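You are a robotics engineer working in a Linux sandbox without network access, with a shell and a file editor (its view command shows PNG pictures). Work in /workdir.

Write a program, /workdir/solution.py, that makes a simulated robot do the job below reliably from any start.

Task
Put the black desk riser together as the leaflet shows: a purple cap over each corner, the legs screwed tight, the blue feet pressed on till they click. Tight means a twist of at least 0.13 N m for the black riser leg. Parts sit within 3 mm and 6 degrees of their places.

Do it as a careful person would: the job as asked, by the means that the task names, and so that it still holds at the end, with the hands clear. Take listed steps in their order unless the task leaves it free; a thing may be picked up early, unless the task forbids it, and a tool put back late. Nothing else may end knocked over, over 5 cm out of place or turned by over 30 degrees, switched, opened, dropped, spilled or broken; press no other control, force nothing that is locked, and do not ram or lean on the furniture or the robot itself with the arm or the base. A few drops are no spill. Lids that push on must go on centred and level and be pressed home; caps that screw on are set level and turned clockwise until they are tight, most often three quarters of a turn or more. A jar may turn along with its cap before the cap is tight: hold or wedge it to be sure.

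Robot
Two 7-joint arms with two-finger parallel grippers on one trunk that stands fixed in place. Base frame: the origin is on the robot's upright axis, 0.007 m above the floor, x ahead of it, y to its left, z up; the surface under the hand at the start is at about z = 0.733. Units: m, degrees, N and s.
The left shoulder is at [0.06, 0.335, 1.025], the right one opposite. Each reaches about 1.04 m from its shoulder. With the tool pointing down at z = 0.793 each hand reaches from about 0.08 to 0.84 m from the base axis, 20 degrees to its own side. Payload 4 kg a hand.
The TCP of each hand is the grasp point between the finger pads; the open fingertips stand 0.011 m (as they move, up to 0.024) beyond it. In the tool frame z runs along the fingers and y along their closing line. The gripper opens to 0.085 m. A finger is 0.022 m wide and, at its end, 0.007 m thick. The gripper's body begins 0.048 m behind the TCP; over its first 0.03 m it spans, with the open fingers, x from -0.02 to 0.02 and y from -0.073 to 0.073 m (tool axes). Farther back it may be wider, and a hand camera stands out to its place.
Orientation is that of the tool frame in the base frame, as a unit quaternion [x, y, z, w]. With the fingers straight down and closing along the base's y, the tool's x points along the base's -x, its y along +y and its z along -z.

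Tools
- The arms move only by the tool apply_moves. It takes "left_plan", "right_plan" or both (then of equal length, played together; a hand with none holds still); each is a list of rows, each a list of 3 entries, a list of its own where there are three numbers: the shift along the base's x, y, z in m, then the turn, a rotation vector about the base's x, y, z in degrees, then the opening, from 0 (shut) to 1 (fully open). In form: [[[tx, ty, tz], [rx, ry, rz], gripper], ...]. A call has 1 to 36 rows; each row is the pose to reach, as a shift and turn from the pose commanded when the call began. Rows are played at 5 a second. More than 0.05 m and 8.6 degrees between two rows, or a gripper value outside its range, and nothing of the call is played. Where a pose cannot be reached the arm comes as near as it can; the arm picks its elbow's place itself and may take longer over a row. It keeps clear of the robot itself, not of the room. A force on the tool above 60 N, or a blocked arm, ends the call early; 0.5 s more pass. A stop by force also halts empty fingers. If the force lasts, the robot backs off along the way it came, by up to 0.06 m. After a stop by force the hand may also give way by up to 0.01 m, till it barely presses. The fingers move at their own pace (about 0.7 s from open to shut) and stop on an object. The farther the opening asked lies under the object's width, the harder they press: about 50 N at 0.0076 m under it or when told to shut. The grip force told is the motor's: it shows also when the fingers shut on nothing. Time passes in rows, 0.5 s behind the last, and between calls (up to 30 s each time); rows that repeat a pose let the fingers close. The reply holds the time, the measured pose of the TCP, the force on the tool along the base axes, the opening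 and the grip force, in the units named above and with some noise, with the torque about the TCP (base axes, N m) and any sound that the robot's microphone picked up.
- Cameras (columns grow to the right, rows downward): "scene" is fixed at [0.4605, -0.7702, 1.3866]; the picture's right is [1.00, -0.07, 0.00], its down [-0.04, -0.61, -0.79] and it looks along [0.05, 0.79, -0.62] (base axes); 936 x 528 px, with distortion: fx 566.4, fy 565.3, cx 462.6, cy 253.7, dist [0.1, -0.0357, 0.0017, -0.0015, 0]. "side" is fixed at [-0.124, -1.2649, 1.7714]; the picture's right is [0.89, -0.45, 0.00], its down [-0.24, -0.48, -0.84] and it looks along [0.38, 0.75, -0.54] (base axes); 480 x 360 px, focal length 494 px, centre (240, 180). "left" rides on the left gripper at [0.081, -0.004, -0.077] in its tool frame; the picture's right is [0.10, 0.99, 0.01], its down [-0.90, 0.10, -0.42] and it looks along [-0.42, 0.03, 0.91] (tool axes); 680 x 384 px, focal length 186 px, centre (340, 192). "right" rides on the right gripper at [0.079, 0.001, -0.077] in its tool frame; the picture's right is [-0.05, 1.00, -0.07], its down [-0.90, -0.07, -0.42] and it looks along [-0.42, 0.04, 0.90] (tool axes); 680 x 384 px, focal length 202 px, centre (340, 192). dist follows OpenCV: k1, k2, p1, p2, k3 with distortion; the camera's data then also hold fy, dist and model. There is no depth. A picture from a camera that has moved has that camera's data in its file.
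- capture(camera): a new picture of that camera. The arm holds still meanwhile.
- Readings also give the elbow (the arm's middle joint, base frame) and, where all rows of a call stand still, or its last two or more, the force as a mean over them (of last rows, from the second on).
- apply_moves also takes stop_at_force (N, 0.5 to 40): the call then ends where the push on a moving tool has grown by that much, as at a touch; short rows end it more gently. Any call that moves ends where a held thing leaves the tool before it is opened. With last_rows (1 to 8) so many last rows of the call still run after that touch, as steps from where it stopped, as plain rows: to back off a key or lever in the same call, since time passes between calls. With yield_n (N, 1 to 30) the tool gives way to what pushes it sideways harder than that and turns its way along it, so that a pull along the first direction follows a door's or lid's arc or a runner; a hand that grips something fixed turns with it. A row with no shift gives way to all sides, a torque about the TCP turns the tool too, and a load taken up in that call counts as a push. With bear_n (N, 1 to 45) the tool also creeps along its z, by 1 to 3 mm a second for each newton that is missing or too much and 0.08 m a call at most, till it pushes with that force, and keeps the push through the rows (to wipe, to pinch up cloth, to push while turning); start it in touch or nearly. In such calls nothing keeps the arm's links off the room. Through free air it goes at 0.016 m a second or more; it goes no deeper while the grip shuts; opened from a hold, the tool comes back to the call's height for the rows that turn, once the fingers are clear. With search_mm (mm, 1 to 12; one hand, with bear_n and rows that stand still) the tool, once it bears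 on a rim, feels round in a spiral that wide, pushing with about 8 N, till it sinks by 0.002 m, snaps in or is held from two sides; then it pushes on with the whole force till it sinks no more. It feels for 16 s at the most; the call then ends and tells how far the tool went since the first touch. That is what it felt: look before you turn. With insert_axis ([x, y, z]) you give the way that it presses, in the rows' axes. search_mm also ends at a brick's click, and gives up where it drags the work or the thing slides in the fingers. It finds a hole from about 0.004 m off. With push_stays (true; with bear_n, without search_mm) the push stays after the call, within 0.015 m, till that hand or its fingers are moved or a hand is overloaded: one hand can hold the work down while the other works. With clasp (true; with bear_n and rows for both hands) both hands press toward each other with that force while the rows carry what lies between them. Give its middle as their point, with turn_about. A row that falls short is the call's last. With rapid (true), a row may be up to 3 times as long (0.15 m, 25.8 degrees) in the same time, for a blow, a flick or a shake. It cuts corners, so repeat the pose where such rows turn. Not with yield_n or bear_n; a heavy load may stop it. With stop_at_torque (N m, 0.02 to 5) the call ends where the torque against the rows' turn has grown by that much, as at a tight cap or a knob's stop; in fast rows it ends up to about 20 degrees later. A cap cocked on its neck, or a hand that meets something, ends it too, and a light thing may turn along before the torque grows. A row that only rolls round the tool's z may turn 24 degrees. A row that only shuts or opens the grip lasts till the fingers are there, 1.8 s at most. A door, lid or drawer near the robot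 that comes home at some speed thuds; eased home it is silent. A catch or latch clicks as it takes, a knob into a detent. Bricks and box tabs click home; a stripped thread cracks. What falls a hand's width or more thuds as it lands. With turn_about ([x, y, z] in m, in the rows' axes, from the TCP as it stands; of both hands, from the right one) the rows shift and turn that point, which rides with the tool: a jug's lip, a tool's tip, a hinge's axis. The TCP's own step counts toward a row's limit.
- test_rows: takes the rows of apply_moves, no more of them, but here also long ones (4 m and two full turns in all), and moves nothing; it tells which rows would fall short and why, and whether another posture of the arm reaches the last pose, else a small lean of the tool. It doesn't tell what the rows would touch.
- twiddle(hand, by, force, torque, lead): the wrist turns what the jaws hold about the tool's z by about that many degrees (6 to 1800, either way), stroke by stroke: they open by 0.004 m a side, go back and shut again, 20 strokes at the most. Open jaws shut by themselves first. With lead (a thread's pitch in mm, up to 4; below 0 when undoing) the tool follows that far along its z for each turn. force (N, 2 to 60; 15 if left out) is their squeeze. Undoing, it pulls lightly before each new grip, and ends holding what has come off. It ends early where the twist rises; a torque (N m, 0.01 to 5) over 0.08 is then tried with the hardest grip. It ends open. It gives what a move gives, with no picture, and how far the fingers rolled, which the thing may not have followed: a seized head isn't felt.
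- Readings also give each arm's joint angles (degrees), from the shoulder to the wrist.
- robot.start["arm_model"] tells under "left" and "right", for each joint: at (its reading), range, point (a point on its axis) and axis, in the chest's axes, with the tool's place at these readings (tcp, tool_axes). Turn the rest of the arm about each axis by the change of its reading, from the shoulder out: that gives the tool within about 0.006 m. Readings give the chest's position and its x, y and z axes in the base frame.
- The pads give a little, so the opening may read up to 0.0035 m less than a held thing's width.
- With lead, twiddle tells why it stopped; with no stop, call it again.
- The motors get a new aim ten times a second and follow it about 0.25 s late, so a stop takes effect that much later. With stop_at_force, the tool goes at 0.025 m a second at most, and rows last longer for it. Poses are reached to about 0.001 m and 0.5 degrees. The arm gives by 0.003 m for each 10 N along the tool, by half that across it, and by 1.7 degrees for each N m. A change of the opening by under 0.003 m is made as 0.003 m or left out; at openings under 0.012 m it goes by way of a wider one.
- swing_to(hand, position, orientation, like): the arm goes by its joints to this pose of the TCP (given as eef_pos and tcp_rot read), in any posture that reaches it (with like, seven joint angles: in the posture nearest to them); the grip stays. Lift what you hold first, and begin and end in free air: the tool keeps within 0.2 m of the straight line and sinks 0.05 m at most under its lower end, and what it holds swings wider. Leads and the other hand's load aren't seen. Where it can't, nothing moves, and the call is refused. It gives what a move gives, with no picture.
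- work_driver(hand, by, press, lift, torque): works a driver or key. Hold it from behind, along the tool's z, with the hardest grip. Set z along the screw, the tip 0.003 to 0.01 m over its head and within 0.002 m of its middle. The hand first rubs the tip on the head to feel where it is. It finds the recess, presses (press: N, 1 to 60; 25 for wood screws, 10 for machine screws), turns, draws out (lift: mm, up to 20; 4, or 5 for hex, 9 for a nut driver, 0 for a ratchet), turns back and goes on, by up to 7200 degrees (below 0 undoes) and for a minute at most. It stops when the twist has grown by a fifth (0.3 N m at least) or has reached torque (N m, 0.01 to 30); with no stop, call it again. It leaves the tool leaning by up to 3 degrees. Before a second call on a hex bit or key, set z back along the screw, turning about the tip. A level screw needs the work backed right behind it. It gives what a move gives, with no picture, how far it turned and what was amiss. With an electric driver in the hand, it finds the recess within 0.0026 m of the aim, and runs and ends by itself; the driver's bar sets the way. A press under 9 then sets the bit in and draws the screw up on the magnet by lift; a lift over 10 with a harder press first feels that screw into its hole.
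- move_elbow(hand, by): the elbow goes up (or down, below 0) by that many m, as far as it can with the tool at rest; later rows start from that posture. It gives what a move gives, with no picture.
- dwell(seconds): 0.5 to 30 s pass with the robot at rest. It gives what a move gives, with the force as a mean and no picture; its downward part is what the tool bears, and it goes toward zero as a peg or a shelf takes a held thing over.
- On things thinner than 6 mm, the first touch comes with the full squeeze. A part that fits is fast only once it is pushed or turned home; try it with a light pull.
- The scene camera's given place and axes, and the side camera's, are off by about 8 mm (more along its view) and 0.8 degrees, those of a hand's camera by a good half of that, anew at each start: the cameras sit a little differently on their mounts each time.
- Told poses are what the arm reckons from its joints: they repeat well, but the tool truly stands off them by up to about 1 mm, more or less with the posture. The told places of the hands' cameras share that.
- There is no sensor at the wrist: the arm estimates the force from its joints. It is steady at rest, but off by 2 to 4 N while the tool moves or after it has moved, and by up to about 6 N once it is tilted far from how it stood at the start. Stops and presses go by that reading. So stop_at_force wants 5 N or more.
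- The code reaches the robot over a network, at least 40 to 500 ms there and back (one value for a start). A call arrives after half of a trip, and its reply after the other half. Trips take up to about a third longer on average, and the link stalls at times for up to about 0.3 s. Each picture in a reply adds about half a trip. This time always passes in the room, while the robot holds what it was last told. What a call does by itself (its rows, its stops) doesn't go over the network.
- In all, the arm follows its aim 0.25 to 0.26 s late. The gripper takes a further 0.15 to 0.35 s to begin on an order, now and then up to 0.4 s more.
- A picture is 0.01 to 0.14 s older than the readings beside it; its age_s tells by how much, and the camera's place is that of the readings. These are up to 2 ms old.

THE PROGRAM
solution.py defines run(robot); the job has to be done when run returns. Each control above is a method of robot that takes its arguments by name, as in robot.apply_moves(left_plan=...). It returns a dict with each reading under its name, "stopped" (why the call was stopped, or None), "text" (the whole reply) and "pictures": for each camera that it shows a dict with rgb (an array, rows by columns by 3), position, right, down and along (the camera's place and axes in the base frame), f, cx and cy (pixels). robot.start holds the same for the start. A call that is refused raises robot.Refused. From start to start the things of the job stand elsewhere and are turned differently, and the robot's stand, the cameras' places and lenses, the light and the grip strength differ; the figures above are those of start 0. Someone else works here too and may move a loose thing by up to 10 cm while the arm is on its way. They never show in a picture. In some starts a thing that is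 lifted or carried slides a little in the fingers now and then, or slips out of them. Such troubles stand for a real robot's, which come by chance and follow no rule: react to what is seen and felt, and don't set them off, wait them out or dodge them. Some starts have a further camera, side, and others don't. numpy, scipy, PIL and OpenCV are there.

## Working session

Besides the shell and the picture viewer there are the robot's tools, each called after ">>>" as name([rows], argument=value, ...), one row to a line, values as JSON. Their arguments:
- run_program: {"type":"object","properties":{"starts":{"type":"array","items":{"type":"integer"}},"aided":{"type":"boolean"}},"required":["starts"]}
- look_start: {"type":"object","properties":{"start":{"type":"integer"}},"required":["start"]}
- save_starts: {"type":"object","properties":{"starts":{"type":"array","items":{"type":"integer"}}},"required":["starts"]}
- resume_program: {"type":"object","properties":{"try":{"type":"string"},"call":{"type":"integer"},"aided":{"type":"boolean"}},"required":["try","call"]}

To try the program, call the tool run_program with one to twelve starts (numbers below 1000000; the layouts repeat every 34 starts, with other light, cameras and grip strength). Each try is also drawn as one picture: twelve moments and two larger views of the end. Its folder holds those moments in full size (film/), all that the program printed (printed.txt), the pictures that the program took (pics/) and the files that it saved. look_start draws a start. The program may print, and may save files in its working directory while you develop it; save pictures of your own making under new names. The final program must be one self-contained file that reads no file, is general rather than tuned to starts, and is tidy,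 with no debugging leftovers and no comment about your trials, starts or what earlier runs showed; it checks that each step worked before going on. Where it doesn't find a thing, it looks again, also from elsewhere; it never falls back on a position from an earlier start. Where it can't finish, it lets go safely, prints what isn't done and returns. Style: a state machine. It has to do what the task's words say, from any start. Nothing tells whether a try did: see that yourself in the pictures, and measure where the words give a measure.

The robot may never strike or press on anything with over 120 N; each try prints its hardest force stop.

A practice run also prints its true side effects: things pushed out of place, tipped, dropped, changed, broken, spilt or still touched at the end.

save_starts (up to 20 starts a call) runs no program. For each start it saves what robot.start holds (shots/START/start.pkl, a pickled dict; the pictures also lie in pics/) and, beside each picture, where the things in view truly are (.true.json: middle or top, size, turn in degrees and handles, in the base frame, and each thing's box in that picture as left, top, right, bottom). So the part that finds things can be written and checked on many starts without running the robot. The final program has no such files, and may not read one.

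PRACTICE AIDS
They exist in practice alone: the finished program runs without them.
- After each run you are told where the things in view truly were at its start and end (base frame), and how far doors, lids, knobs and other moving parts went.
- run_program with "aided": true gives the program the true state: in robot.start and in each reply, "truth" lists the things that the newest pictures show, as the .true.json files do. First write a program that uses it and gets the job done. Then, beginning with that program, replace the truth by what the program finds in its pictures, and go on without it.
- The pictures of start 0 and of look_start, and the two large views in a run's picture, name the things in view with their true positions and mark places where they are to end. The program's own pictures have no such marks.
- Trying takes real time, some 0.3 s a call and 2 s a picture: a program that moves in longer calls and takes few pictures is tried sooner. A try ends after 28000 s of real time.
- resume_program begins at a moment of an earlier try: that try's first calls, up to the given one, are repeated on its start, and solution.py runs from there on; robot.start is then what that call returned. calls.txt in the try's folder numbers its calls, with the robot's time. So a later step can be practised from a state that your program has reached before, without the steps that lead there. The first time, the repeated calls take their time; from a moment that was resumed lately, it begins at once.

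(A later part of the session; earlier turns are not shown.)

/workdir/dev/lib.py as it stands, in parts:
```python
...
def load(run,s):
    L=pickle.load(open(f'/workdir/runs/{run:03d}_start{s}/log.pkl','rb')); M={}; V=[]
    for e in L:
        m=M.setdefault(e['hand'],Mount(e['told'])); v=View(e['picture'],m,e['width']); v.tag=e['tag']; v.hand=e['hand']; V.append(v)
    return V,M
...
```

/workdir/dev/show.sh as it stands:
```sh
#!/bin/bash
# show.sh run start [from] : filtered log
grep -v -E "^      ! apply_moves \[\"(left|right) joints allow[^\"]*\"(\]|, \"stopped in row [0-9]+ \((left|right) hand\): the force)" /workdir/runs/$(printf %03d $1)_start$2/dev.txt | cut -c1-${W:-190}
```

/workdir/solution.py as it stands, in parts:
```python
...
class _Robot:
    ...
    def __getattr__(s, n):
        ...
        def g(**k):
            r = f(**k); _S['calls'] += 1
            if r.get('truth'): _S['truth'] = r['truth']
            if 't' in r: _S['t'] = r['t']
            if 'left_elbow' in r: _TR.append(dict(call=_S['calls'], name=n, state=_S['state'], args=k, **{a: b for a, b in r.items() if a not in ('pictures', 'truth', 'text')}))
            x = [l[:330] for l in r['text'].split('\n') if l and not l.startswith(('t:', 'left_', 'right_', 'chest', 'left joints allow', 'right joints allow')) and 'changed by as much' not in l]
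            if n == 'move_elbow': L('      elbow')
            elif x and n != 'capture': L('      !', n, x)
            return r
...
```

```bash
cd /workdir; sed -i "s/'left joints allow', 'right joints allow'))/'left joints allow', 'right joints allow', 'stops so far'))/" dev/hooks.py; dev/show.sh 18 26 | grep -v "'stops so far: .'\]" > /tmp/x; grep -m1 -B16 "pushed False" /tmp/x | cut -c1-170; cat > /tmp/j2.py <<'E'
import pickle,numpy as np
from scipy.spatial.transform import Rotation as R
np.set_printoptions(precision=1,suppress=True,linewidth=200)
T=pickle.load(open('/workdir/runs/018_start26/trace.pkl','rb'))
for t in T:
    if 850<t['call']<886 and t['state'] in('release','press','insert'): print(t['call'],t['state'],np.array(t['right_eef_pos'])*1000,t['right_ft_force'],'lean %.0f'%np.degrees(np.arccos(-R.from_quat(t['right_tcp_rot']).as_matrix()[2,2])),np.array(t['right_joint angles'])[[1,3,5]],(t['stopped'] or '')[28:60])
import glob
o=[]
for d in sorted(glob.glob('/workdir/runs/01[678]_*')):
    T=pickle.load(open(d+'/trace.pkl','rb')); m=[];cur=0
    for t in T:
        if t['state']=='release': cur=max(cur,t['left_ft_force'][2],t['right_ft_force'][2])
        elif cur: m.append(round(cur)); cur=0
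    o.append([x for x in m if x>7])
print(o)
E
python3 /tmp/j2.py
```

```text
    plan 3.0 right corner 1 pitch 50 pick [ 636.4  -59.8   61.8 -119.1] place [697.8  41.1  34.5  55.3]
approach foot call 837 t 1528 real 1820
    refine 1 q0.85 [-0.3  0.   0.7] err [-0.8  0.1  0.2] tilt 0/0
    refine 3 q0.90 [-0.1 -0.1 -0.1] err [-0.6 -0.  -0.7] tilt 0/0
pick_up foot call 844 t 1540 real 1827
    width 26.0 of 26.0 34.2 [ 39.3  69.3  38.8  62.5  18.6  49.9 -97.1]
carry foot call 846 t 1543 real 1830
align foot call 849 t 1550 real 1838
    held q0.91 [-0.   0.4 -0.1] [-0.  -0.1 -0. ] err [-0.5  0.7 -1.6] tilt 0/0
    top moved [0. 0. 0.] 0.0
insert foot call 851 t 1552 real 1840
      ! apply_moves ['the right tool went since the first touch: [0.0003, 0.0007, -0.0001]']
    felt gap 18.2 -> 1.7 off [1.1 0.8] dt 18
    gap 1.7 off [1.1 0.8] F [1.  2.5 6.9]
release foot call 853 t 1572 real 1893
      ! apply_moves ['stops so far: 1', 'stopped in row 3 (right hand): the arm was blocked; the commanded pose is now the measured one']
    pushed False F [-1.6  1.7 12.9] lag 15.5 gap 1.7
852 insert [851.6 114.3 903.4] [2.0, 2.7, -0.3] lean 50 [70.5 37.  31.5] ): the force on the tool changed
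853 insert [852.1 114.6 886.8] [1.0, 2.5, 6.9] lean 51 [71.6 38.7 28.4] 
854 release [852.2 114.4 886.7] [-0.3, 0.3, 10.3] lean 51 [71.7 38.9 28.1] 
855 release [852.5 114.6 886.6] [0.6, 2.0, 12.9] lean 52 [71.7 39.4 27.4] 
856 release [852.8 115.  886.5] [-1.3, 0.9, 16.1] lean 52 [71.7 39.6 27. ] 
857 release [854.1 115.2 886.4] [-0.7, 1.5, 18.3] lean 52 [71.9 39.5 26.6] 
858 release [854.6 115.4 886.2] [-0.6, 2.0, 20.8] lean 52 [72.  39.9 26. ] 
859 release [855.5 115.9 886.5] [0.6, 2.0, 0.6] lean 53 [72.  40.  25.7] ): the arm was blocked; the comm
860 release [855.7 116.  886.4] [0.1, 2.0, 4.1] lean 53 [72.  40.3 25.1] 
861 release [856.6 116.2 886.2] [0.3, 2.4, 7.0] lean 53 [72.2 40.4 24.7] 
862 release [856.7 116.2 886.1] [-0.9, 1.6, 10.2] lean 53 [72.2 40.6 24.4] 
863 release [857.6 116.4 886. ] [-1.6, 1.7, 12.9] lean 54 [72.4 40.6 24. ] 
864 release [856.6 116.1 886.3] [2.9, 3.2, 2.0] lean 53 [72.1 40.2 25.1] 
865 release [855.2 115.4 884.4] [1.6, 3.0, -1.6] lean 53 [72.1 40.3 25.3] 
866 release [855.9 115.5 919.8] [1.5, 2.0, -1.2] lean 53 [69.6 38.5 28.9] 
869 press [857.  115.2 921.1] [2.5, 2.4, -0.7] lean 50 [71.1 32.6 35.5] 
870 press [855.9 115.7 920.7] [2.5, 3.0, -1.6] lean 50 [71.5 31.4 37.1] 
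871 press [857.  115.5 920.2] [2.4, 2.9, -1.2] lean 50 [71.3 32.8 35.2] 
872 press [856.3 114.9 920.5] [1.7, 3.0, -1.5] lean 50 [71.1 33.3 35. ] 
873 press [856.3 115.  920.8] [1.6, 2.4, -1.4] lean 50 [71.  33.1 35.2] 
874 press [857.7 117.6 909.9] [3.1, 2.2, -1.6] lean 50 [72.1 32.5 34.7] 
875 press [857.8 117.5 910.2] [3.0, 2.1, -1.6] lean 50 [72.  32.5 34.7] 
876 press [859.2 117.5 900.5] [1.0, 1.9, 0.5] lean 50 [72.8 33.  33.4] ): the force on the tool changed
877 press [859.1 117.2 900.5] [0.2, 1.5, 3.1] lean 50 [72.9 32.6 33.9] 
878 press [859.  117.2 900.3] [0.3, 1.5, 6.1] lean 50 [72.8 33.3 33.2] 
879 press [859.1 117.2 900.2] [-1.2, 0.9, 9.3] lean 51 [72.8 33.6 32.7] 
880 press [860.3 117.7 900. ] [-2.0, 0.4, 13.0] lean 51 [73.  33.5 32.4] 
881 press [860.6 117.8 899.9] [-2.7, 0.2, 15.9] lean 51 [73.  33.9 31.8] 
882 press [861.4 117.8 899.8] [-2.3, 0.1, 18.6] lean 52 [73.  34.2 31.2] 
883 press [862.1 118.3 899.8] [-3.8, 0.0, 21.7] lean 52 [73.1 34.2 30.9] 
884 press [862.6 118.4 899.6] [-3.8, -0.4, 24.6] lean 52 [73.1 34.6 30.3] 
885 press [862.7 118.2 900.1] [-0.3, 0.7, 2.6] lean 53 [73.  35.3 29.7] ): the arm was blocked; the comm
[[24, 15, 28, 25], [], [20], [21, 22, 20], [9, 18, 16, 20, 11], [], [], [17, 20, 17, 12], [15, 19, 16, 16], [16, 13, 26, 18], [30, 17, 16, 25], [22, 26, 16, 14], [16, 20, 13, 22], [9, 38, 37, 35, 21], [11], [10], [39, 38, 39, 44], [40, 34, 24, 41], [23, 37, 22, 22], [11, 16, 12]]
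```

```bash
cd /workdir && wc -l src/*.py && cat src/a_geometry.py src/b_shapes.py src/c_vision.py
```

```text
   93 src/a_geometry.py
   60 src/b_shapes.py
  266 src/c_vision.py
  175 src/d_arm.py
  261 src/e_world.py
  232 src/f_planner.py
  495 src/g_job.py
 1582 total
"""Builds the desk riser upside down: four corner caps, then four legs, then four feet.

The hand cameras find everything by fitting the parts' outlines to their pictures. A planner
chooses the hand and the grasp, and a state machine (class Job) takes each part from where it
lies to its corner and checks every step by sight, touch or sound.
Units are metres, degrees and newtons; a pose is a 4 x 4 matrix in the base frame.
"""
import itertools
import re
from dataclasses import dataclass, field
from functools import cached_property

import cv2
import numpy as np
from scipy.spatial.transform import Rotation

# ------------------------------------------------------------------------------------ geometry

MM = 0.001
UP = np.array([0.0, 0.0, 1.0])
inv = np.linalg.inv
norm = np.linalg.norm


def pose(place=(0, 0, 0), turn=(0, 0, 0)):
    """The pose at a place, turned by a rotation vector or a rotation matrix."""
    result = np.eye(4)
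    result[:3, 3] = place
    if np.ndim(turn) == 1:
        turn = Rotation.from_rotvec(turn, degrees=True).as_matrix()
    result[:3, :3] = turn
    return result


def spin(angle):
    return pose(turn=(0, 0, angle))


def rise(height):
    return pose((0, 0, height))


def carry(frame, points):
    """Points given in a frame (or in each of a stack of frames), in the parent's axes."""
    return points @ np.swapaxes(frame[..., :3, :3], -1, -2) + frame[..., None, :3, 3]


def turn_between(first, second):
    """The rotation vector, in the parent's axes, that leads from one pose to another."""
    return Rotation.from_matrix(second[:3, :3] @ first[:3, :3].T).as_rotvec(degrees=True)


def swing_between(first, second):
    """The shortest rotation vector that leads from one direction to another."""
    axis = np.cross(first, second)
    return unit(axis) * np.degrees(np.arctan2(norm(axis), np.dot(first, second)))


def unit(vector):
    return vector / (norm(vector, axis=-1, keepdims=True) + 1e-12)


def wrap(angle):
    return (angle + 180) % 360 - 180


def heading(vector):
    return np.degrees(np.arctan2(vector[..., 1], vector[..., 0]))


def tilt(frame):
    """The angle between a frame's z and its parent's."""
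    return np.degrees(np.arccos(np.clip(frame[..., 2, 2], -1, 1)))


def apart(first, second):
    return norm(first[:3, 3] - second[:3, 3])


def circle(radius, count=32):
    angles = np.arange(count) * 2 * np.pi / count
    return radius * np.c_[np.cos(angles), np.sin(angles)]


def rectangle(x0, x1, y0, y1):
    return np.array([[x0, y0], [x1, y0], [x1, y1], [x0, y1]], float)


def prism(outline, *levels):
    """The corners of a convex solid: a flat outline repeated at some heights."""
    return np.vstack([np.c_[outline, np.full(len(outline), z)] for z in levels])


# -------------------------------------------------------------------------------------- shapes
# A shape is a list of layers, each a list of convex solids of one colour; later layers hide
# earlier ones. The kit is drawn here in mm at its nominal size; its true scale is measured.

CAP, LEG, FOOT = "cap", "leg", "foot"
TABLE_GUESS = 0.733
TOP_HALF = (150.0, 100.0)
TOP_THICKNESS = 12.0
STUDS = [(122.4, 72.3), (-122.4, 72.3), (-122.4, -72.3), (122.4, -72.3)]
STUD_HEIGHT = 11.2
PLATE, SKIRT, COLLAR = 3.0, 11.0, 17.0
LEG_LENGTH, FERRULE, FOOT_HEIGHT, FOOT_SOLE = 115.0, 11.0, 24.0, 4.6
RADIUS = {CAP: 13.7, LEG: 9.4, FOOT: 12.6}
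HEIGHT = {CAP: COLLAR, LEG: LEG_LENGTH, FOOT: FOOT_HEIGHT}
SEAT = {CAP: 0.0, LEG: PLATE, FOOT: PLATE + LEG_LENGTH + FOOT_SOLE - FOOT_HEIGHT}

TOP_SHAPE = [
    [prism(rectangle(-1, 1, -1, 1) * TOP_HALF, -TOP_THICKNESS, 0)],
    [prism(rectangle(-35.25, 35.25, -17.7, 17.7), 0.2)],
    [solid + (x, y, 0) for x, y in STUDS
     for solid in (prism(circle(8.1), 0, 0.5), prism(circle(2.3, 12), 0, STUD_HEIGHT))],
]

# Each part's z is its axis and points up once the part is mounted. The leg's shape leaves out
# the bright ferrule at its threaded end.
SHAPES = {
    CAP: [[prism([(31.6, 31.6), (-22, 31.6), (-22, -8), (-8, -22), (31.6, -22)], 0, PLATE),
           prism(rectangle(28.9, 31.6, -22, 31.6), -SKIRT, PLATE),
           prism(rectangle(-22, 31.6, 28.9, 31.6), -SKIRT, PLATE),
           prism(circle(RADIUS[CAP]), PLATE, COLLAR)]],
    LEG: [[prism(circle(RADIUS[LEG]), FERRULE, LEG_LENGTH)]],
    FOOT: [[np.vstack([prism(circle(RADIUS[FOOT]), 0, 22.7), prism(circle(8), FOOT_HEIGHT)])]],
}


def placed(shape, frame):
    return [[carry(frame, solid) for solid in layer] for layer in shape]


def scaled(shape, factor):
    return [[solid * factor for solid in layer] for layer in shape]


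def fingertip(width):
    """How far the fingertips stand beyond the TCP at an opening."""
    return np.sqrt(0.05715 ** 2 - (width / 2 - 0.005) ** 2) - 0.0326


def finger_shape(width):
    """Both fingers with their links and the palm, in the tool frame."""
    tip, y = fingertip(width), width / 2
    pad = np.vstack([prism(rectangle(-0.011, 0.011, y, y + 0.0075), tip, tip - 0.038),
                     prism(rectangle(-0.008, 0.008, y, y + 0.016), tip - 0.012, tip - 0.038)])
    link = np.vstack([prism(rectangle(-0.014, 0.014, y, y + 0.022), tip - 0.036),
                      prism(rectangle(-0.02, 0.02, y, y + 0.034), tip - 0.044),
                      prism(rectangle(-0.02, 0.02, 0.005, 0.073), -0.075, -0.085)])
    palm = prism(rectangle(-0.02, 0.02, -0.04, 0.04), -0.052, -0.085)
    return [[palm] + [solid * (1, side, 1) for solid in (pad, link) for side in (1, -1)]]


# -------------------------------------------------------------------------------------- vision

GAMMA = 2.2
EDGE_BIAS = 0.15  # pixels by which a whole outline may look too wide or too narrow
NEAR = 3  # pixels
FINE = [NEAR, 2, 1.5, 1.5]  # how far edges are sought in the rounds of a close fit


def camera_pose(picture):
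    axes = np.array([picture["right"], picture["down"], picture["along"]]).T
    return pose(picture["position"], Rotation.from_matrix(axes).as_matrix())


def sample(image, pixels, method=cv2.INTER_LINEAR):
    """The image's values at a two-dimensional array of pixels."""
    pixels = np.clip(pixels, -5000, 5000).astype(np.float32)
    return cv2.remap(image, pixels[..., 0], pixels[..., 1], method,
                     borderMode=cv2.BORDER_REPLICATE)


@dataclass
class Mount:
    """A hand camera's told pose in the tool frame, and its true pose relative to that."""
    told: np.ndarray
    error: np.ndarray = field(default_factory=pose)


class View:
    """One picture from a hand camera."""

    def __init__(self, picture, mount, width):
        self.rgb = np.asarray(picture["rgb"], np.float32)
        self.focal = picture["f"]
        self.centre = np.array([picture["cx"], picture["cy"]]) - 0.5
        self.told = camera_pose(picture)
        self.tool = self.told @ inv(mount.told)
        self.mount = mount
        self.width = width

    @property
    def camera(self):
        return self.told @ self.mount.error

    def project(self, points, camera=None):
        local = carry(inv(self.camera if camera is None else camera), points)
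        return self.centre + self.focal * local[..., :2] / np.maximum(local[..., 2:], 0.005)

    def paint(self, shape, grow=0):
        """The pixels that a shape in the base frame covers."""
        mask = np.zeros(self.rgb.shape[:2], np.uint8)
        for solid in itertools.chain(*shape):
            corners = np.clip(self.project(solid), -3000, 3000)
            cv2.fillConvexPoly(mask, cv2.convexHull(np.int32(corners * 8)), 1, shift=3)
        return cv2.dilate(mask, np.ones((2 * grow + 1,) * 2, np.uint8)) > 0

    @cached_property
    def blind(self):
        """The pixels that tell nothing of the room: the fingers and the picture's rim."""
        mask = self.paint(placed(finger_shape(self.width), self.tool), grow=3)
        mask[:3] = mask[-3:] = mask[:, :3] = mask[:, -3:] = True
        return mask

    def shows(self, pixels, hidden=None):
        hidden = self.blind if hidden is None else hidden
        index = np.clip(np.rint(pixels), 0, np.array(hidden.shape[::-1]) - 1).astype(int)
        return ~hidden[index[..., 1], index[..., 0]]

    @cached_property
    def light(self):
        return (self.rgb / 255) ** GAMMA

    @cached_property
    def brightness(self):
        return np.log(cv2.GaussianBlur(self.rgb.mean(2), (0, 0), 0.7) + 6)

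    @cached_property
    def chroma(self):
        """Log red and log blue over green, counted from those of the grey fingers."""
        logs = np.log(cv2.GaussianBlur(self.rgb, (0, 0), 0.9) + 6)
        chroma = logs[..., ::2] - logs[..., 1:2]
        fingers = self.blind & (self.brightness <= np.median(self.brightness[self.blind]))
        return chroma - np.median(chroma[fingers], axis=0)

    @cached_property
    def colour(self):
        """For each kind of part, how well each pixel has its colour, from 0 to 1."""
        red, blue = self.chroma[..., 0], self.chroma[..., 1]
        purple = np.clip(0.5 + (red - 0.06 * blue) / 0.08, 0, 1)
        dark = np.float32(np.percentile(self.brightness, 80)) - self.brightness
        return {CAP: purple * np.clip((blue - 0.18) / 0.2, 0, 1),
                LEG: np.clip((dark - 0.45) / 0.4, 0, 1) * np.clip((0.4 - blue) / 0.2, 0, 1),
                FOOT: (1 - purple) * np.clip((blue - 0.25) / 0.2, 0, 1)}

    def outline(self, shape, frame, camera, hidden):
        """Points on the visible outlines of a shape (its own axes) and their pixel normals."""
        solids = [(rank, solid) for rank, layer in enumerate(shape) for solid in layer]
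        local = inv(frame) @ camera
        hulls = [Hull(solid, self.project(solid, local)) for _, solid in solids]
        found = [hull.walk() for hull in hulls]
        owner = np.concatenate([np.full(len(f[0]), i) for i, f in enumerate(found)])
        points, normals = (np.vstack(column) for column in zip(*found))
        pixels = self.project(points, local)
        ranks = np.array([rank for rank, _ in solids])
        keep = self.shows(pixels, hidden)
        for i, hull in enumerate(hulls):
            tested = keep & (owner != i) & (ranks[owner] <= ranks[i])
            keep[tested] = hull.distance(pixels[tested] + 0.7 * normals[tested]) > 0
        return points[keep], normals[keep]

    def edges(self, pixels, normals, reach, kind=None):
        """How far along each normal the edge lies, and how clear it is, from 0 to 1.

        With a kind, a far edge is where that kind's colour ends, and a near one is any sharp
        edge with that colour on its inner side.
        """
        steps = np.arange(-reach - 1, reach + 1.01, 0.5)
        sideways = (normals[:, ::-1] * (1, -1))[:, None]

        def profile(image, inset=0.0):
            lines = pixels[:, None] + (steps[:, None] - inset) * normals[:, None]
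            return sum(sample(image, lines + k * sideways, cv2.INTER_CUBIC) for k in (-1, 0, 1)) / 3

        if kind and reach > NEAR:
            colour = profile(self.colour[kind])
            slope = (colour[:, :-2] - colour[:, 2:]) / 0.25
        else:
            light = profile(self.light)
            level = np.maximum(light.mean((1, 2)), 0.002) ** (1 - 1 / GAMMA)
            slope = norm(light[:, :-2] - light[:, 2:], axis=2) / (0.06 * GAMMA * level[:, None])
            if kind:
                slope *= np.clip(4 * profile(self.colour[kind], 2)[:, 1:-1], 0, 1)
        peak = np.argmax(slope[:, 1:-1] * np.exp(-0.5 * (steps[2:-2] / reach) ** 2), axis=1) + 1
        before, at, after = (slope[np.arange(len(peak)), peak + k] for k in (-1, 0, 1))
        fraction = 0.5 * (before - after) / np.minimum(before - 2 * at + after, -1e-4)
        return steps[peak + 1] + 0.5 * np.clip(fraction, -1, 1), np.clip(at, 0, 1) ** 2


class Hull:
    """The outline of one convex solid in a picture."""

    def __init__(self, solid, pixels):
        order = cv2.convexHull(np.float32(pixels), returnPoints=False).ravel()
        self.corners, self.pixels = solid[order], pixels[order]
        sides = np.roll(self.pixels, -1, 0) - self.pixels
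        self.lengths = np.minimum(norm(sides, axis=1), 700) + 1e-9
        self.normals = unit(sides[:, ::-1] * (1, -1))
        if np.sum((self.pixels - self.pixels.mean(0)) * self.normals) < 0:
            self.normals = -self.normals

    def walk(self):
        ends = np.cumsum(self.lengths)
        stations = np.arange(1.0, ends[-1], max(2.0, ends[-1] / 300))
        side = np.searchsorted(ends, stations)
        left = ((ends[side] - stations) / self.lengths[side])[:, None]
        points = self.corners[side] * left + np.roll(self.corners, -1, 0)[side] * (1 - left)
        return points, self.normals[side]

    def distance(self, pixels):
        """How far some pixels lie outside; negative for those inside."""
        return np.max(pixels @ self.normals.T - np.sum(self.pixels * self.normals, 1), axis=-1)


def adjust(views, shape, model, spread, reaches, kind=None, covers=None):
    """Moves a shape's outlines onto the pictures' edges by robust least squares.

    model(x, view) gives the shape's frame and the camera's pose for the unknowns x, which begin
    at zero and are expected within their spread. covers(view) gives a shape that hides this one.
    Returns x and the share of the visible outline that lies on an edge.
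    """
    spread = np.asarray(spread, float)
    nudges = np.diag(spread)[spread > 0]
    hidden = [view.blind | view.paint(covers(view), 2) if covers else view.blind for view in views]
    free, share = np.zeros(len(nudges)), 0.0
    for reach in reaches:
        x, rows = free @ nudges, []
        for view, mask in zip(views, hidden):
            points, normals = view.outline(shape, *model(x, view), mask)
            if len(points) == 0:
                continue
            pixels, *moved = [view.project(carry(frame, points), camera) for frame, camera in
                              (model(x + 1e-3 * nudge, view) for nudge in [0, *nudges])]
            slopes = [np.sum((other - pixels) * normals, 1) / 1e-3 for other in moved]
            slopes.append(np.full(len(points), 1.0 if kind and reach > NEAR else EDGE_BIAS))
            rows.append(np.column_stack([*view.edges(pixels, normals, reach, kind), *slopes]))
        if sum(map(len, rows)) < 12:
            return x, 0.0
        rows = np.vstack(rows)
        offsets, clarity, slopes = rows[:, 0], rows[:, 1], rows[:, 2:]
        misses = offsets
        for tolerance in reach * np.array([1, 0.6, 0.4, 0.3, 0.3]):
            weighted = slopes.T * clarity / (1 + (misses / tolerance) ** 2) ** 2
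            step = np.linalg.solve(weighted @ slopes + np.eye(len(free) + 1),
                                   weighted @ offsets - np.r_[free, 0])
            misses = offsets - slopes @ step
        free = free + step[:-1]
        share = np.mean(np.exp(-misses ** 2) * (clarity > 0.05))
    return free @ nudges, share


def nudged(frame, x):
    """A pose shifted by x[:3] and turned about its own origin by x[3:6], in the parent's axes."""
    return pose(frame[:3, 3] + x[:3], pose(turn=x[3:6])[:3, :3] @ frame[:3, :3])


def fit_pose(views, shape, guess, spread, reaches, kind=None, covers=None):
    """The pose near a guess that suits the pictures best, and the share of outline on edges."""
    x, share = adjust(views, shape, lambda x, view: (nudged(guess, x), view.camera),
                      spread, reaches, kind, covers)
    return nudged(guess, x), share


def floor_grid(step, height):
    """A level grid of points over all that the arms can reach."""
    x, y = np.meshgrid(np.arange(0.1, 1.1, step), np.arange(-0.85, 0.85, step), indexing="ij")
    return np.stack([x, y, np.full_like(x, height)], -1)


def spot_top(view):
    """The likeliest pose of the top in one picture: a dark slab with a white label on it."""
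    grid = floor_grid(0.006, TABLE_GUESS + TOP_THICKNESS * MM)
    pixels = view.project(grid)
    seen = np.float32(view.shows(pixels))
    light = sample(view.brightness, pixels)
    x, y = np.meshgrid(*[np.arange(-36, 37) * 6.0] * 2, indexing="ij")

    def mean(image, region):
        kernel = np.float32(region) / region.sum()
        cover = cv2.filter2D(seen, -1, kernel, borderType=cv2.BORDER_CONSTANT)
        total = cv2.filter2D(image * seen, -1, kernel, borderType=cv2.BORDER_CONSTANT)
        return np.where(cover > 0.5, total / np.maximum(cover, 0.5), np.nan)

    options = []
    for angle in range(-180, 0, 6):
        cos, sin = np.cos(np.radians(angle)), np.sin(np.radians(angle))
        along, across = np.abs(x * cos + y * sin), np.abs(y * cos - x * sin)
        out = np.maximum(along - TOP_HALF[0], across - TOP_HALF[1])
        slab = (out < -12) & ((along > 48) | (across > 30))
        dark = mean(light, slab)
        rough = np.sqrt(np.abs(mean(light ** 2, slab) - dark ** 2))
        label = mean(light, (along < 30) & (across < 15)) - dark
        around = mean(light, (out > 12) & (out < 30)) - dark
        score = np.nan_to_num(np.minimum(label, around) + 0.3 * (label + around) - rough, nan=-9)
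        options.append((score.max(), pose(grid.reshape(-1, 3)[score.argmax()], (0, 0, angle))))
    return max(options, key=lambda option: option[0])[1]


def fit_top(views, guess, size, reaches):
    """Fits the top's pose, the kit's size (m per nominal mm) and the cameras' mounts together.

    Returns the pose, the size, each mount with its error and the share of outline on edges.
    """
    mounts = list({id(view.mount): view.mount for view in views}.values())

    def error(x, mount):
        first = 7 + 6 * [other is mount for other in mounts].index(True)
        return mount.error @ pose(x[first:first + 3], x[first + 3:first + 6])

    def model(x, view):
        stretch = np.diag([size * (1 + x[6])] * 3 + [1])
        return nudged(guess, x) @ stretch, view.told @ error(x, view.mount)

    spread = [0.02, 0.02, 0.005, 0, 0, 5, 0.05] + ([0.002] * 3 + [0.2] * 3) * len(mounts)
    x, share = adjust(views, TOP_SHAPE, model, spread, reaches)
    return nudged(guess, x), size * (1 + x[6]), [(m, error(x, m)) for m in mounts], share
```

```bash
cd /workdir && cat src/d_arm.py src/e_world.py
```

```text
# ---------------------------------------------------------------------------------------- arms

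UPPER_ARM, FOREARM, HAND_LENGTH = 0.4207, 0.3144, 0.3095
ARM_GIVE = 1 / 880  # m per N of upward push, for each m between shoulder and hand
FULL_OPENING = 0.085
FLIP = pose(turn=(180, 0, 0))


class Trouble(Exception):
    """A step did not go as planned."""


def tool_pose(place, yaw=0.0, lean=0.0):
    """The tool pointing down with its camera toward yaw; with lean, the fingers point there too."""
    return pose(place, (0, 0, yaw)) @ pose(turn=(0, -lean, 0)) @ FLIP


def steps_between(start, goal, step):
    """Evenly spaced poses on the straight way to a goal, each within one row of the last."""
    change = np.r_[goal[:3, 3] - start[:3, 3], turn_between(start, goal)]
    count = min(30, int(max(norm(change[:3]) / step, norm(change[3:]) / 8)) + 1)
    return [nudged(start, change * (index + 1) / count) for index in range(count)]


class Arm:
    """One arm with its gripper and camera."""

    def __init__(self, robot, name):
        start = robot.start
        self.robot, self.name, self.reply = robot, name, start
        self.shoulder = (np.array(start["chest position"])
                         + np.array(start["arm_model"][name]["point"][1]) @ start["chest axes"])
        self.side = np.sign(self.shoulder[1])
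        self.home = tool_pose((0.24, 0.35 * self.side, 1.1))
        self.aim = self.pose
        self.opening = FULL_OPENING
        self.squeeze = 0.0028  # how far under a leg's width the fingers shut to turn it
        self.clicked = False
        self.mount = Mount(inv(self.pose) @ camera_pose(start["pictures"][name]))

    def read(self, what):
        return np.array(self.reply[f"{self.name}_{what}"])

    @property
    def pose(self):
        return pose(self.read("eef_pos"), Rotation.from_quat(self.read("tcp_rot")).as_matrix())

    def look(self):
        picture = self.robot.capture(camera=self.name)["pictures"][self.name]
        return View(picture, self.mount, self.read("width"))

    def to_wrist(self, tool):
        return tool[..., :3, 3] - HAND_LENGTH * tool[..., :3, 2] - self.shoulder

    def posture(self, tool):
        """With the elbow up: the shoulder-to-wrist span and the wrist's three joint angles."""
        reach, ahead = self.to_wrist(tool), tool[..., :3, 2]
        span = norm(reach, axis=-1)
        length = np.clip(span, 0.15, UPPER_ARM + FOREARM - 0.002)[..., None]
        hinge = unit(np.cross(UP, reach))
        along = (FOREARM ** 2 - UPPER_ARM ** 2 + length ** 2) / (2 * length)
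        forearm = unit(along * unit(reach)
                       - np.sqrt(FOREARM ** 2 - along ** 2) * np.cross(unit(reach), hinge))
        bend_axis = unit(np.cross(forearm, ahead))

        def angle(first, second, axis):
            return np.degrees(np.arctan2(np.sum(np.cross(first, second) * axis, -1),
                                         np.sum(first * second, -1)))

        return (span, angle(hinge, bend_axis, forearm), angle(forearm, ahead, bend_axis),
                angle(-tool[..., :3, 1], bend_axis, ahead))

    def strain(self, tool):
        """A cost that grows toward the arm's limits and is infinite beyond them."""
        span, swivel, bend, roll = self.posture(tool)
        load = np.stack([(span - 0.685) / 0.037, (0.31 - span) / 0.04, (np.abs(swivel) - 60) / 45,
                         (30 - bend) / 16, (bend - 100) / 13, (np.abs(roll) - 80) / 85])
        return np.where(load.max(0) > 1, np.inf, np.sum(np.maximum(load, 0) ** 2, 0))

    def within_reach(self, tool):
        """The pose itself, or the same with the wrist leaning in or out as far as it must."""
        if np.isfinite(self.strain(tool)):
            return tool
        leans = np.arange(-60, 61, 1.5)
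        turns = np.outer(leans, unit(np.cross(UP, tool[:3, 3] - self.shoulder)))
        tools = np.tile(tool, (len(leans), 1, 1))
        tools[:, :3, :3] = Rotation.from_rotvec(turns, degrees=True).as_matrix() @ tool[:3, :3]
        return tools[np.argmin(np.abs(leans) + 100 * np.isinf(self.strain(tools)))]

    def winding(self, tool):
        """A pose as place, swing from straight down and yaw, wound as the wrist joint allows."""
        swing = swing_between(-UP, tool[:3, 2])
        yaw = heading((pose(turn=-swing) @ tool)[:3, 0])
        wound = heading(self.to_wrist(tool)) + self.posture(tool)[3]
        return np.r_[tool[:3, 3], swing, wound + wrap(yaw - wound)]

    def route(self, start, goal):
        """Closely spaced poses from one pose to another."""
        first, last = self.winding(start), self.winding(goal)
        count = int(max(norm((last - first)[:3]) / 0.008, norm((last - first)[3:]) / 2)) + 1
        return [self.within_reach(pose(state[:3], state[3:6]) @ tool_pose((0, 0, 0), state[6]))
                for state in np.linspace(first, last, count + 1)]

    def play(self, path, **options):
        """Plays poses as the rows of one call. Returns whether something stopped it."""
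        rows = [[(tool[:3, 3] - self.aim[:3, 3]).tolist(), turn_between(self.aim, tool).tolist(),
                 float(np.clip(self.opening / FULL_OPENING, 0, 1))] for tool in path]
        self.reply = self.robot.apply_moves(**{self.name + "_plan": rows}, **options)
        stopped = bool(self.reply["stopped"])
        self.aim = self.pose if stopped or "out of reach" in self.reply["text"] else path[-1]
        self.clicked |= bool(re.search("heard:.*(snap|click)", self.reply["text"]))
        return stopped

    def right_elbow(self):
        """Raises the elbow if it has swung to the side, as it does when the hand turns."""
        across = self.side * unit(np.cross(UP, self.to_wrist(self.pose)))
        if not -0.13 < (self.read("elbow") - self.shoulder) @ across < 0.07:
            self.reply = self.robot.move_elbow(hand=self.name, by=0.3)
            self.aim = self.pose

    def follow(self, *routes):
        """Goes along some routes through free air, pausing at the end of each."""
        rows = [self.aim]
        for route in routes:
            for tool, after in itertools.pairwise(route):
                if apart(rows[-1], after) > 0.04 or norm(turn_between(rows[-1], after)) > 8:
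                    rows += steps_between(rows[-1], tool, 0.04)
            rows += steps_between(rows[-1], route[-1], 0.04) + route[-1:] * (len(route) > 2)
        batch = []
        for left, tool in zip(range(len(rows) - 2, -1, -1), rows[1:]):
            batch.append(tool)
            if left == 0 or len(batch) == 20 or norm(turn_between(self.aim, tool)) > 55:
                if self.play(batch):
                    raise Trouble(f"the {self.name} arm was {self.reply['stopped']}")
                self.right_elbow()
                batch = []
        if apart(self.pose, rows[-1]) > 0.015:
            raise Trouble(f"the {self.name} arm did not get where it should")

    def slide(self, goal, step=0.02, rest=0, **options):
        """Goes straight to a pose nearby. Returns whether something stopped it."""
        return self.play(steps_between(self.aim, goal, step) + [goal] * rest, **options)

    def shift(self, way, **options):
        return self.slide(pose(way) @ self.aim, **options)

    def settle(self, goal):
        """Brings the measured pose, not just the commanded one, to a goal in free air."""
        for _ in range(3):
            if apart(self.pose, goal) < 0.0003 and norm(turn_between(self.pose, goal)) < 0.25:
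                break
            self.slide(goal @ inv(self.pose) @ self.aim, step=0.01, rest=1)

    def feel_round(self):
        """Rubs what the hand holds in a small spiral until it sinks."""
        self.play([self.aim], bear_n=9, search_mm=4, insert_axis=[0, 0, -1])
        self.aim = self.pose

    def relax(self):
        """Stops pushing down."""
        self.shift((self.pose[2, 3] - self.aim[2, 3]) * UP)

    def grip(self, opening):
        self.opening = opening
        self.play([self.aim])

    def swing_home(self):
        """Goes home by the joints, which also unwinds the wrist and rights the elbow."""
        self.reply = self.robot.swing_to(
            hand=self.name, position=self.home[:3, 3].tolist(),
            orientation=Rotation.from_matrix(self.home[:3, :3]).as_quat().tolist(),
            like=[0, -15, 0, 105, 0, 90, 0])
        self.aim = self.home


# --------------------------------------------------------------------------------- the workplace

LEAFLET_WIDTH, LEAFLET_HEIGHT, LEAFLET_LEAN = 0.42, 0.305, 30


@dataclass(eq=False)
class Part:
    """A loose part."""
    kind: str
    pose: np.ndarray
    quality: float = 1.0
    sightings: int = 0  # how often in a row a close look has found it at this pose
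    failures: int = 0
    blocked: list = field(default_factory=list)


def lies(frame):
    return 45 < tilt(frame) < 135


def peaks(score, grid, least, spacing, count):
    """The places in a grid where a score is highest, some way apart."""
    score, found = score.copy(), []
    while len(found) < count and score.max() > least:
        found.append(grid[np.unravel_index(score.argmax(), score.shape)])
        score[norm(grid - found[-1], axis=-1) < spacing] = 0
    return found


class World:
    """What is known of the top, the parts and the leaflet."""

    def __init__(self, top, size):
        self.top, self.size = top, size
        self.table = top[2, 3] - TOP_THICKNESS * size
        self.shapes = {kind: scaled(shape, size) for kind, shape in SHAPES.items()}
        self.mounted = [[] for _ in STUDS]
        self.loose = []
        self.leaflet = None

    def seat(self, corner, kind, top=None):
        """The pose of a part that is mounted at a corner."""
        place = np.r_[STUDS[corner], SEAT[kind]] * self.size
        return (self.top if top is None else top) @ pose(place, (0, 0, 90 * corner))

    def riser_shape(self):
        """The top with all that is mounted on it, in its own axes."""
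        shape = scaled(TOP_SHAPE, self.size)
        for kind in (CAP, LEG, FOOT):
            for corner, kinds in enumerate(self.mounted):
                if kind in kinds:
                    shape += placed(self.shapes[kind], self.seat(corner, kind, pose()))
        return shape

    def track_top(self, view, cover):
        """Follows the top, which may have been pushed or turned, if enough of it is in view."""
        shape, old = self.riser_shape(), self.top
        hidden = view.blind | view.paint(cover, 2)

        def in_view(top):
            return len(view.outline(shape, top, view.camera, hidden)[0])

        def fit(guess, shift, turn, reaches):
            return fit_pose([view], shape, guess, [shift, shift, 0.0003, 0, 0, turn], reaches,
                            covers=lambda _: cover)

        def guesses():
            pivot = min((self.seat(corner, CAP) for corner in range(len(STUDS))),
                        key=lambda seat: apart(seat, view.tool))
            for angle in (0, -4, 4, -9, 9, -15, 15):
                yield pivot @ spin(angle) @ inv(pivot) @ old
            spotted = spot_top(view)
            spotted[2, 3] = old[2, 3]
            yield spotted @ spin(180 * (spotted[:3, 0] @ old[:3, 0] < 0))

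        if in_view(old) < 150:
            return
        top, share = fit(old, 0.004, 2, FINE)
        for guess in guesses():
            if share > 0.68:
                break
            other, other_share = fit(guess, 0.02, 6, [24, 16, 12, 8, 5, *FINE])
            if other_share > max(share + 0.05, 0.6) and in_view(other) > 200:
                top, share = other, other_share
        if share < 0.52:
            raise Trouble("the top is not where it was")
        top[2, 3] = (top[2, 3] + old[2, 3]) / 2
        self.top = top

    def middle(self, kind, frame):
        """The middle of a part's bulk."""
        inside = (4.8, 4.8, 0) if kind == CAP else (0, 0, HEIGHT[kind] / 2)
        return (frame @ pose(np.array(inside) * self.size))[:3, 3]

    def find_leaflet(self, views):
        """Finds the leaning sheet behind the top as the plane on which the pictures agree."""
        step = 0.006
        x, z = np.meshgrid(np.arange(-0.4, 0.4, step), np.arange(0.03, 0.25, step))
        sheet, options = np.stack([x, 0 * x, z], -1), []
        foot_of_top = self.top @ rise(-TOP_THICKNESS * self.size)
        soft = [cv2.GaussianBlur(view.brightness, (0, 0), 1.5) for view in views]
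        for angle, gap in itertools.product(range(-36, 37, 3), np.arange(0.11, 0.31, 0.007)):
            frame = foot_of_top @ spin(angle) @ pose((0, gap, 0), (-LEAFLET_LEAN, 0, 0))
            prints = []
            for view, image in zip(views, soft):
                pixels = view.project(sheet, inv(frame) @ view.camera)
                patch = sample(image, pixels)
                detail = np.clip(patch - cv2.blur(patch, (7, 7)), -0.15, 0.15)
                prints.append(detail * view.shows(pixels))
            accord = (np.sum(prints, 0) ** 2 - np.sum(np.square(prints), 0)).sum(0)
            total = np.convolve(accord, np.hanning(LEAFLET_WIDTH // step) ** 0.2, "same")
            options.append((total.max(), frame @ pose((x[0, total.argmax()], 0, 0))))
        self.leaflet = max(options, key=lambda option: option[0])[1]

    def leaflet_points(self, step):
        x, z = np.meshgrid(np.linspace(-0.52, 0.52, int(LEAFLET_WIDTH / step) + 2) * LEAFLET_WIDTH,
                           np.linspace(0, LEAFLET_HEIGHT, int(LEAFLET_HEIGHT / step) + 2))
        return carry(self.leaflet, np.c_[x.ravel(), 0 * x.ravel(), z.ravel()])

    def votes(self, views, kind, grid, heights):
        """How well the pictures agree that a kind's colour fills the space over each place."""
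        total = count = 0
        for view in views:
            hidden = view.blind
            if kind == LEG:
                hidden = hidden | view.paint(placed(self.riser_shape(), self.top), 1)
            for height in heights:
                pixels = view.project(grid + height * UP)
                seen = view.shows(pixels, hidden)
                total, count = total + sample(view.colour[kind], pixels) * seen, count + seen
        return np.float32(total / np.maximum(count, 2 * len(heights)))

    def find_parts(self, views, kind):
        """All loose parts of a kind that the pictures show, the clearest first."""
        grid = floor_grid(0.004, self.table)
        heights = {CAP: [0.018], FOOT: [0.018], LEG: [0.025, 0.05, 0.075, 0.1]}[kind]
        score = self.votes(views, kind, grid, heights)
        score = (cv2.GaussianBlur(score, (0, 0), 3 if kind == CAP else 1.5)
                 - cv2.GaussianBlur(score, (0, 0), 15 if kind == CAP else 7))
        for corner, kinds in enumerate(self.mounted):
            if kind in kinds:
                offset = grid - self.middle(kind, self.seat(corner, kind))
                score[norm(offset[..., :2], axis=-1) < (0.04 if kind == CAP else 0.02)] = 0
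        places = peaks(score, grid, 0.2, 0.045 if kind == CAP else 0.022, 12)
        found = [self.recognise(views, kind, place + np.mean(heights) * UP) for place in places]
        parts = []
        for part in sorted(found, key=lambda part: -part.quality):
            middle = self.middle(kind, part.pose)
            if all(norm((middle - self.middle(kind, other.pose))[:2]) > 0.016 for other in parts):
                parts.append(part)
        return parts

    def postures(self, kind, middle):
        """The ways in which a part may rest with its middle at a place."""
        turns = [pose()]
        if kind == CAP:
            turns = [spin(yaw) for yaw in range(0, 360, 30)]
        if kind == FOOT:
            turns += [spin(yaw) @ pose(turn=(0, -90, 0)) for yaw in range(0, 180, 30)]
        return [pose(middle - self.middle(kind, turn)) @ turn for turn in turns]

    def standing_legs(self):
        legs = [part.pose for part in self.loose if part.kind == LEG and not lies(part.pose)]
        return legs + [self.seat(c, LEG) for c, kinds in enumerate(self.mounted) if LEG in kinds]

    def refine(self, views, kind, guess, rough=True):
        """The resting part whose pose near a guess suits the pictures best."""
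        shape = self.shapes[kind]
        turn = [8, 8, 8] if kind == CAP else [1, 1, 8] if lies(guess) else [0, 0, 0]

        def covers(view):
            camera = view.camera
            return [layer for leg in self.standing_legs() for layer in placed(self.shapes[LEG], leg)
                    if apart(leg, guess) > 0.018 and apart(leg, camera) < apart(guess, camera)]

        if rough:
            spread = [0.01, 0.01, 0.003, 0, 0, turn[2]]
            guess, _ = fit_pose(views, shape, guess, spread, [10, 8, 5], kind, covers)
            guess, _ = fit_pose(views, shape, guess, [0.004] * 3 + turn, [5, 4, 3], kind, covers)
        found, share = fit_pose(views, shape, guess, [0.003] * 3 + turn, FINE,
                                covers=covers)
        inside = np.concatenate([
            view.colour[kind][view.paint(placed(shape, found)) & ~view.blind
                              & ~view.paint(covers(view))] for view in views])
        return Part(kind, found, share * min(1, inside.sum() / (0.5 * len(inside) + 1)))

    def recognise(self, views, kind, middle):
        """The part that suits the pictures best among all that may rest at a place."""
        views = [view for view in views if view.shows(view.project(middle[None]))[0]]
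        views = sorted(views, key=lambda view: norm((view.camera[:3, 3] - middle) * (2, 2, 1)))[:4]
        if len(views) < 2:
            return Part(kind, pose(middle), 0)
        return max((self.refine(views, kind, guess) for guess in self.postures(kind, middle)),
                   key=lambda part: part.quality)

    def fit_held(self, view, kind, expected):
        """A gripped part's pose in the tool frame; it may have slid or swivelled in the pads."""
        shape, pinch = self.shapes[kind], rise(0.015)

        def fit(guess, slide, swivel, reaches):
            def moved(x):
                return pinch @ pose(x[:3], x[3:]) @ inv(pinch) @ guess

            x, share = adjust([view], shape, lambda x, _: (view.tool @ moved(x), view.camera),
                              [slide, 0.0007, slide, 0.5, swivel, 0.5], reaches, kind)
            return moved(x), share - 25 * apart(moved(x) @ grip, expected @ grip)

        grip = inv(expected) @ pinch
        rough, _ = fit(expected, 0.001, 2, [16, 12, 8, 5])
        fits = [fit(expected, 0.0005, 0.5, FINE), fit(rough, 0.0005, 1, FINE)]
        fits += [fit(pose((x, 0, z)) @ expected, 0.0007, 0.5, FINE) for x, z in circle(0.002, 6)]
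        best = max(fits, key=lambda fit: fit[1])
        return best if best[1] > fits[0][1] + 0.05 else fits[0]

    def reversed(self, kind, frame):
        """The pose of a leg or foot that has the same outline with its ends exchanged."""
        length = HEIGHT[kind] + (FERRULE if kind == LEG else -1)
        return frame @ pose((0, 0, length * self.size), (180, 0, 0))

    def hollowness(self, views, frame):
        """How much darker a foot's supposed mouth looks than the foot, or None if it is unseen."""
        mouth = [[carry(frame, prism(circle(9), 0) * self.size)]]
        depths = []
        for view in views:
            disc = view.paint(mouth) & ~view.blind
            if unit(frame[:3, 3] - view.camera[:3, 3]) @ frame[:3, 2] > 0.3 and disc.sum() > 20:
                whole = view.paint(placed(self.shapes[FOOT], frame)) & (view.colour[FOOT] > 0.5)
                depths.append(np.percentile(view.brightness[whole | disc], 80)
                              - np.percentile(view.brightness[disc], 25))
        return np.mean(depths) if depths else None

    def right_way_round(self, views, part):
        """A foot's pose with its mouth where the pictures show it."""
        if part.kind != FOOT:
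            return part.pose
        options = [part.pose, self.reversed(part.kind, part.pose)]
        doubt = 0.8 if lies(part.pose) else 0.3
        evidence = [self.hollowness(views, option) for option in options]
        return options[np.argmax([doubt if e is None else e for e in evidence])]

    def part_points(self, kind):
        """Points all over a part, in its own axes."""
        radius, height = RADIUS[kind], HEIGHT[kind]
        points = prism(circle(radius, 10), *np.linspace(0, height, int(height / 9) + 2))
        if kind == CAP:
            side = np.linspace(-22, 31.6, 7)
            points = np.vstack([points, prism(list(itertools.product(side, side)), PLATE, -SKIRT)])
        return points * self.size

    def obstacles(self, ignored=None):
        """Points on all that the hand must keep off, but for the part at an ignored pose."""
        face = list(itertools.product(np.linspace(-1, 1, 25), np.linspace(-1, 1, 17)))
        top = np.vstack([prism(np.array(face) * TOP_HALF, 0), prism(STUDS, STUD_HEIGHT)])
        things = [(part.kind, part.pose) for part in self.loose]
        things += [(kind, self.seat(c, kind)) for c, kinds in enumerate(self.mounted)
                   for kind in kinds]
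        return np.vstack([carry(self.top, top * self.size), self.leaflet_points(0.02)]
                         + [carry(frame, self.part_points(kind)) for kind, frame in things
                            if ignored is None or apart(frame, ignored) > MM])
```

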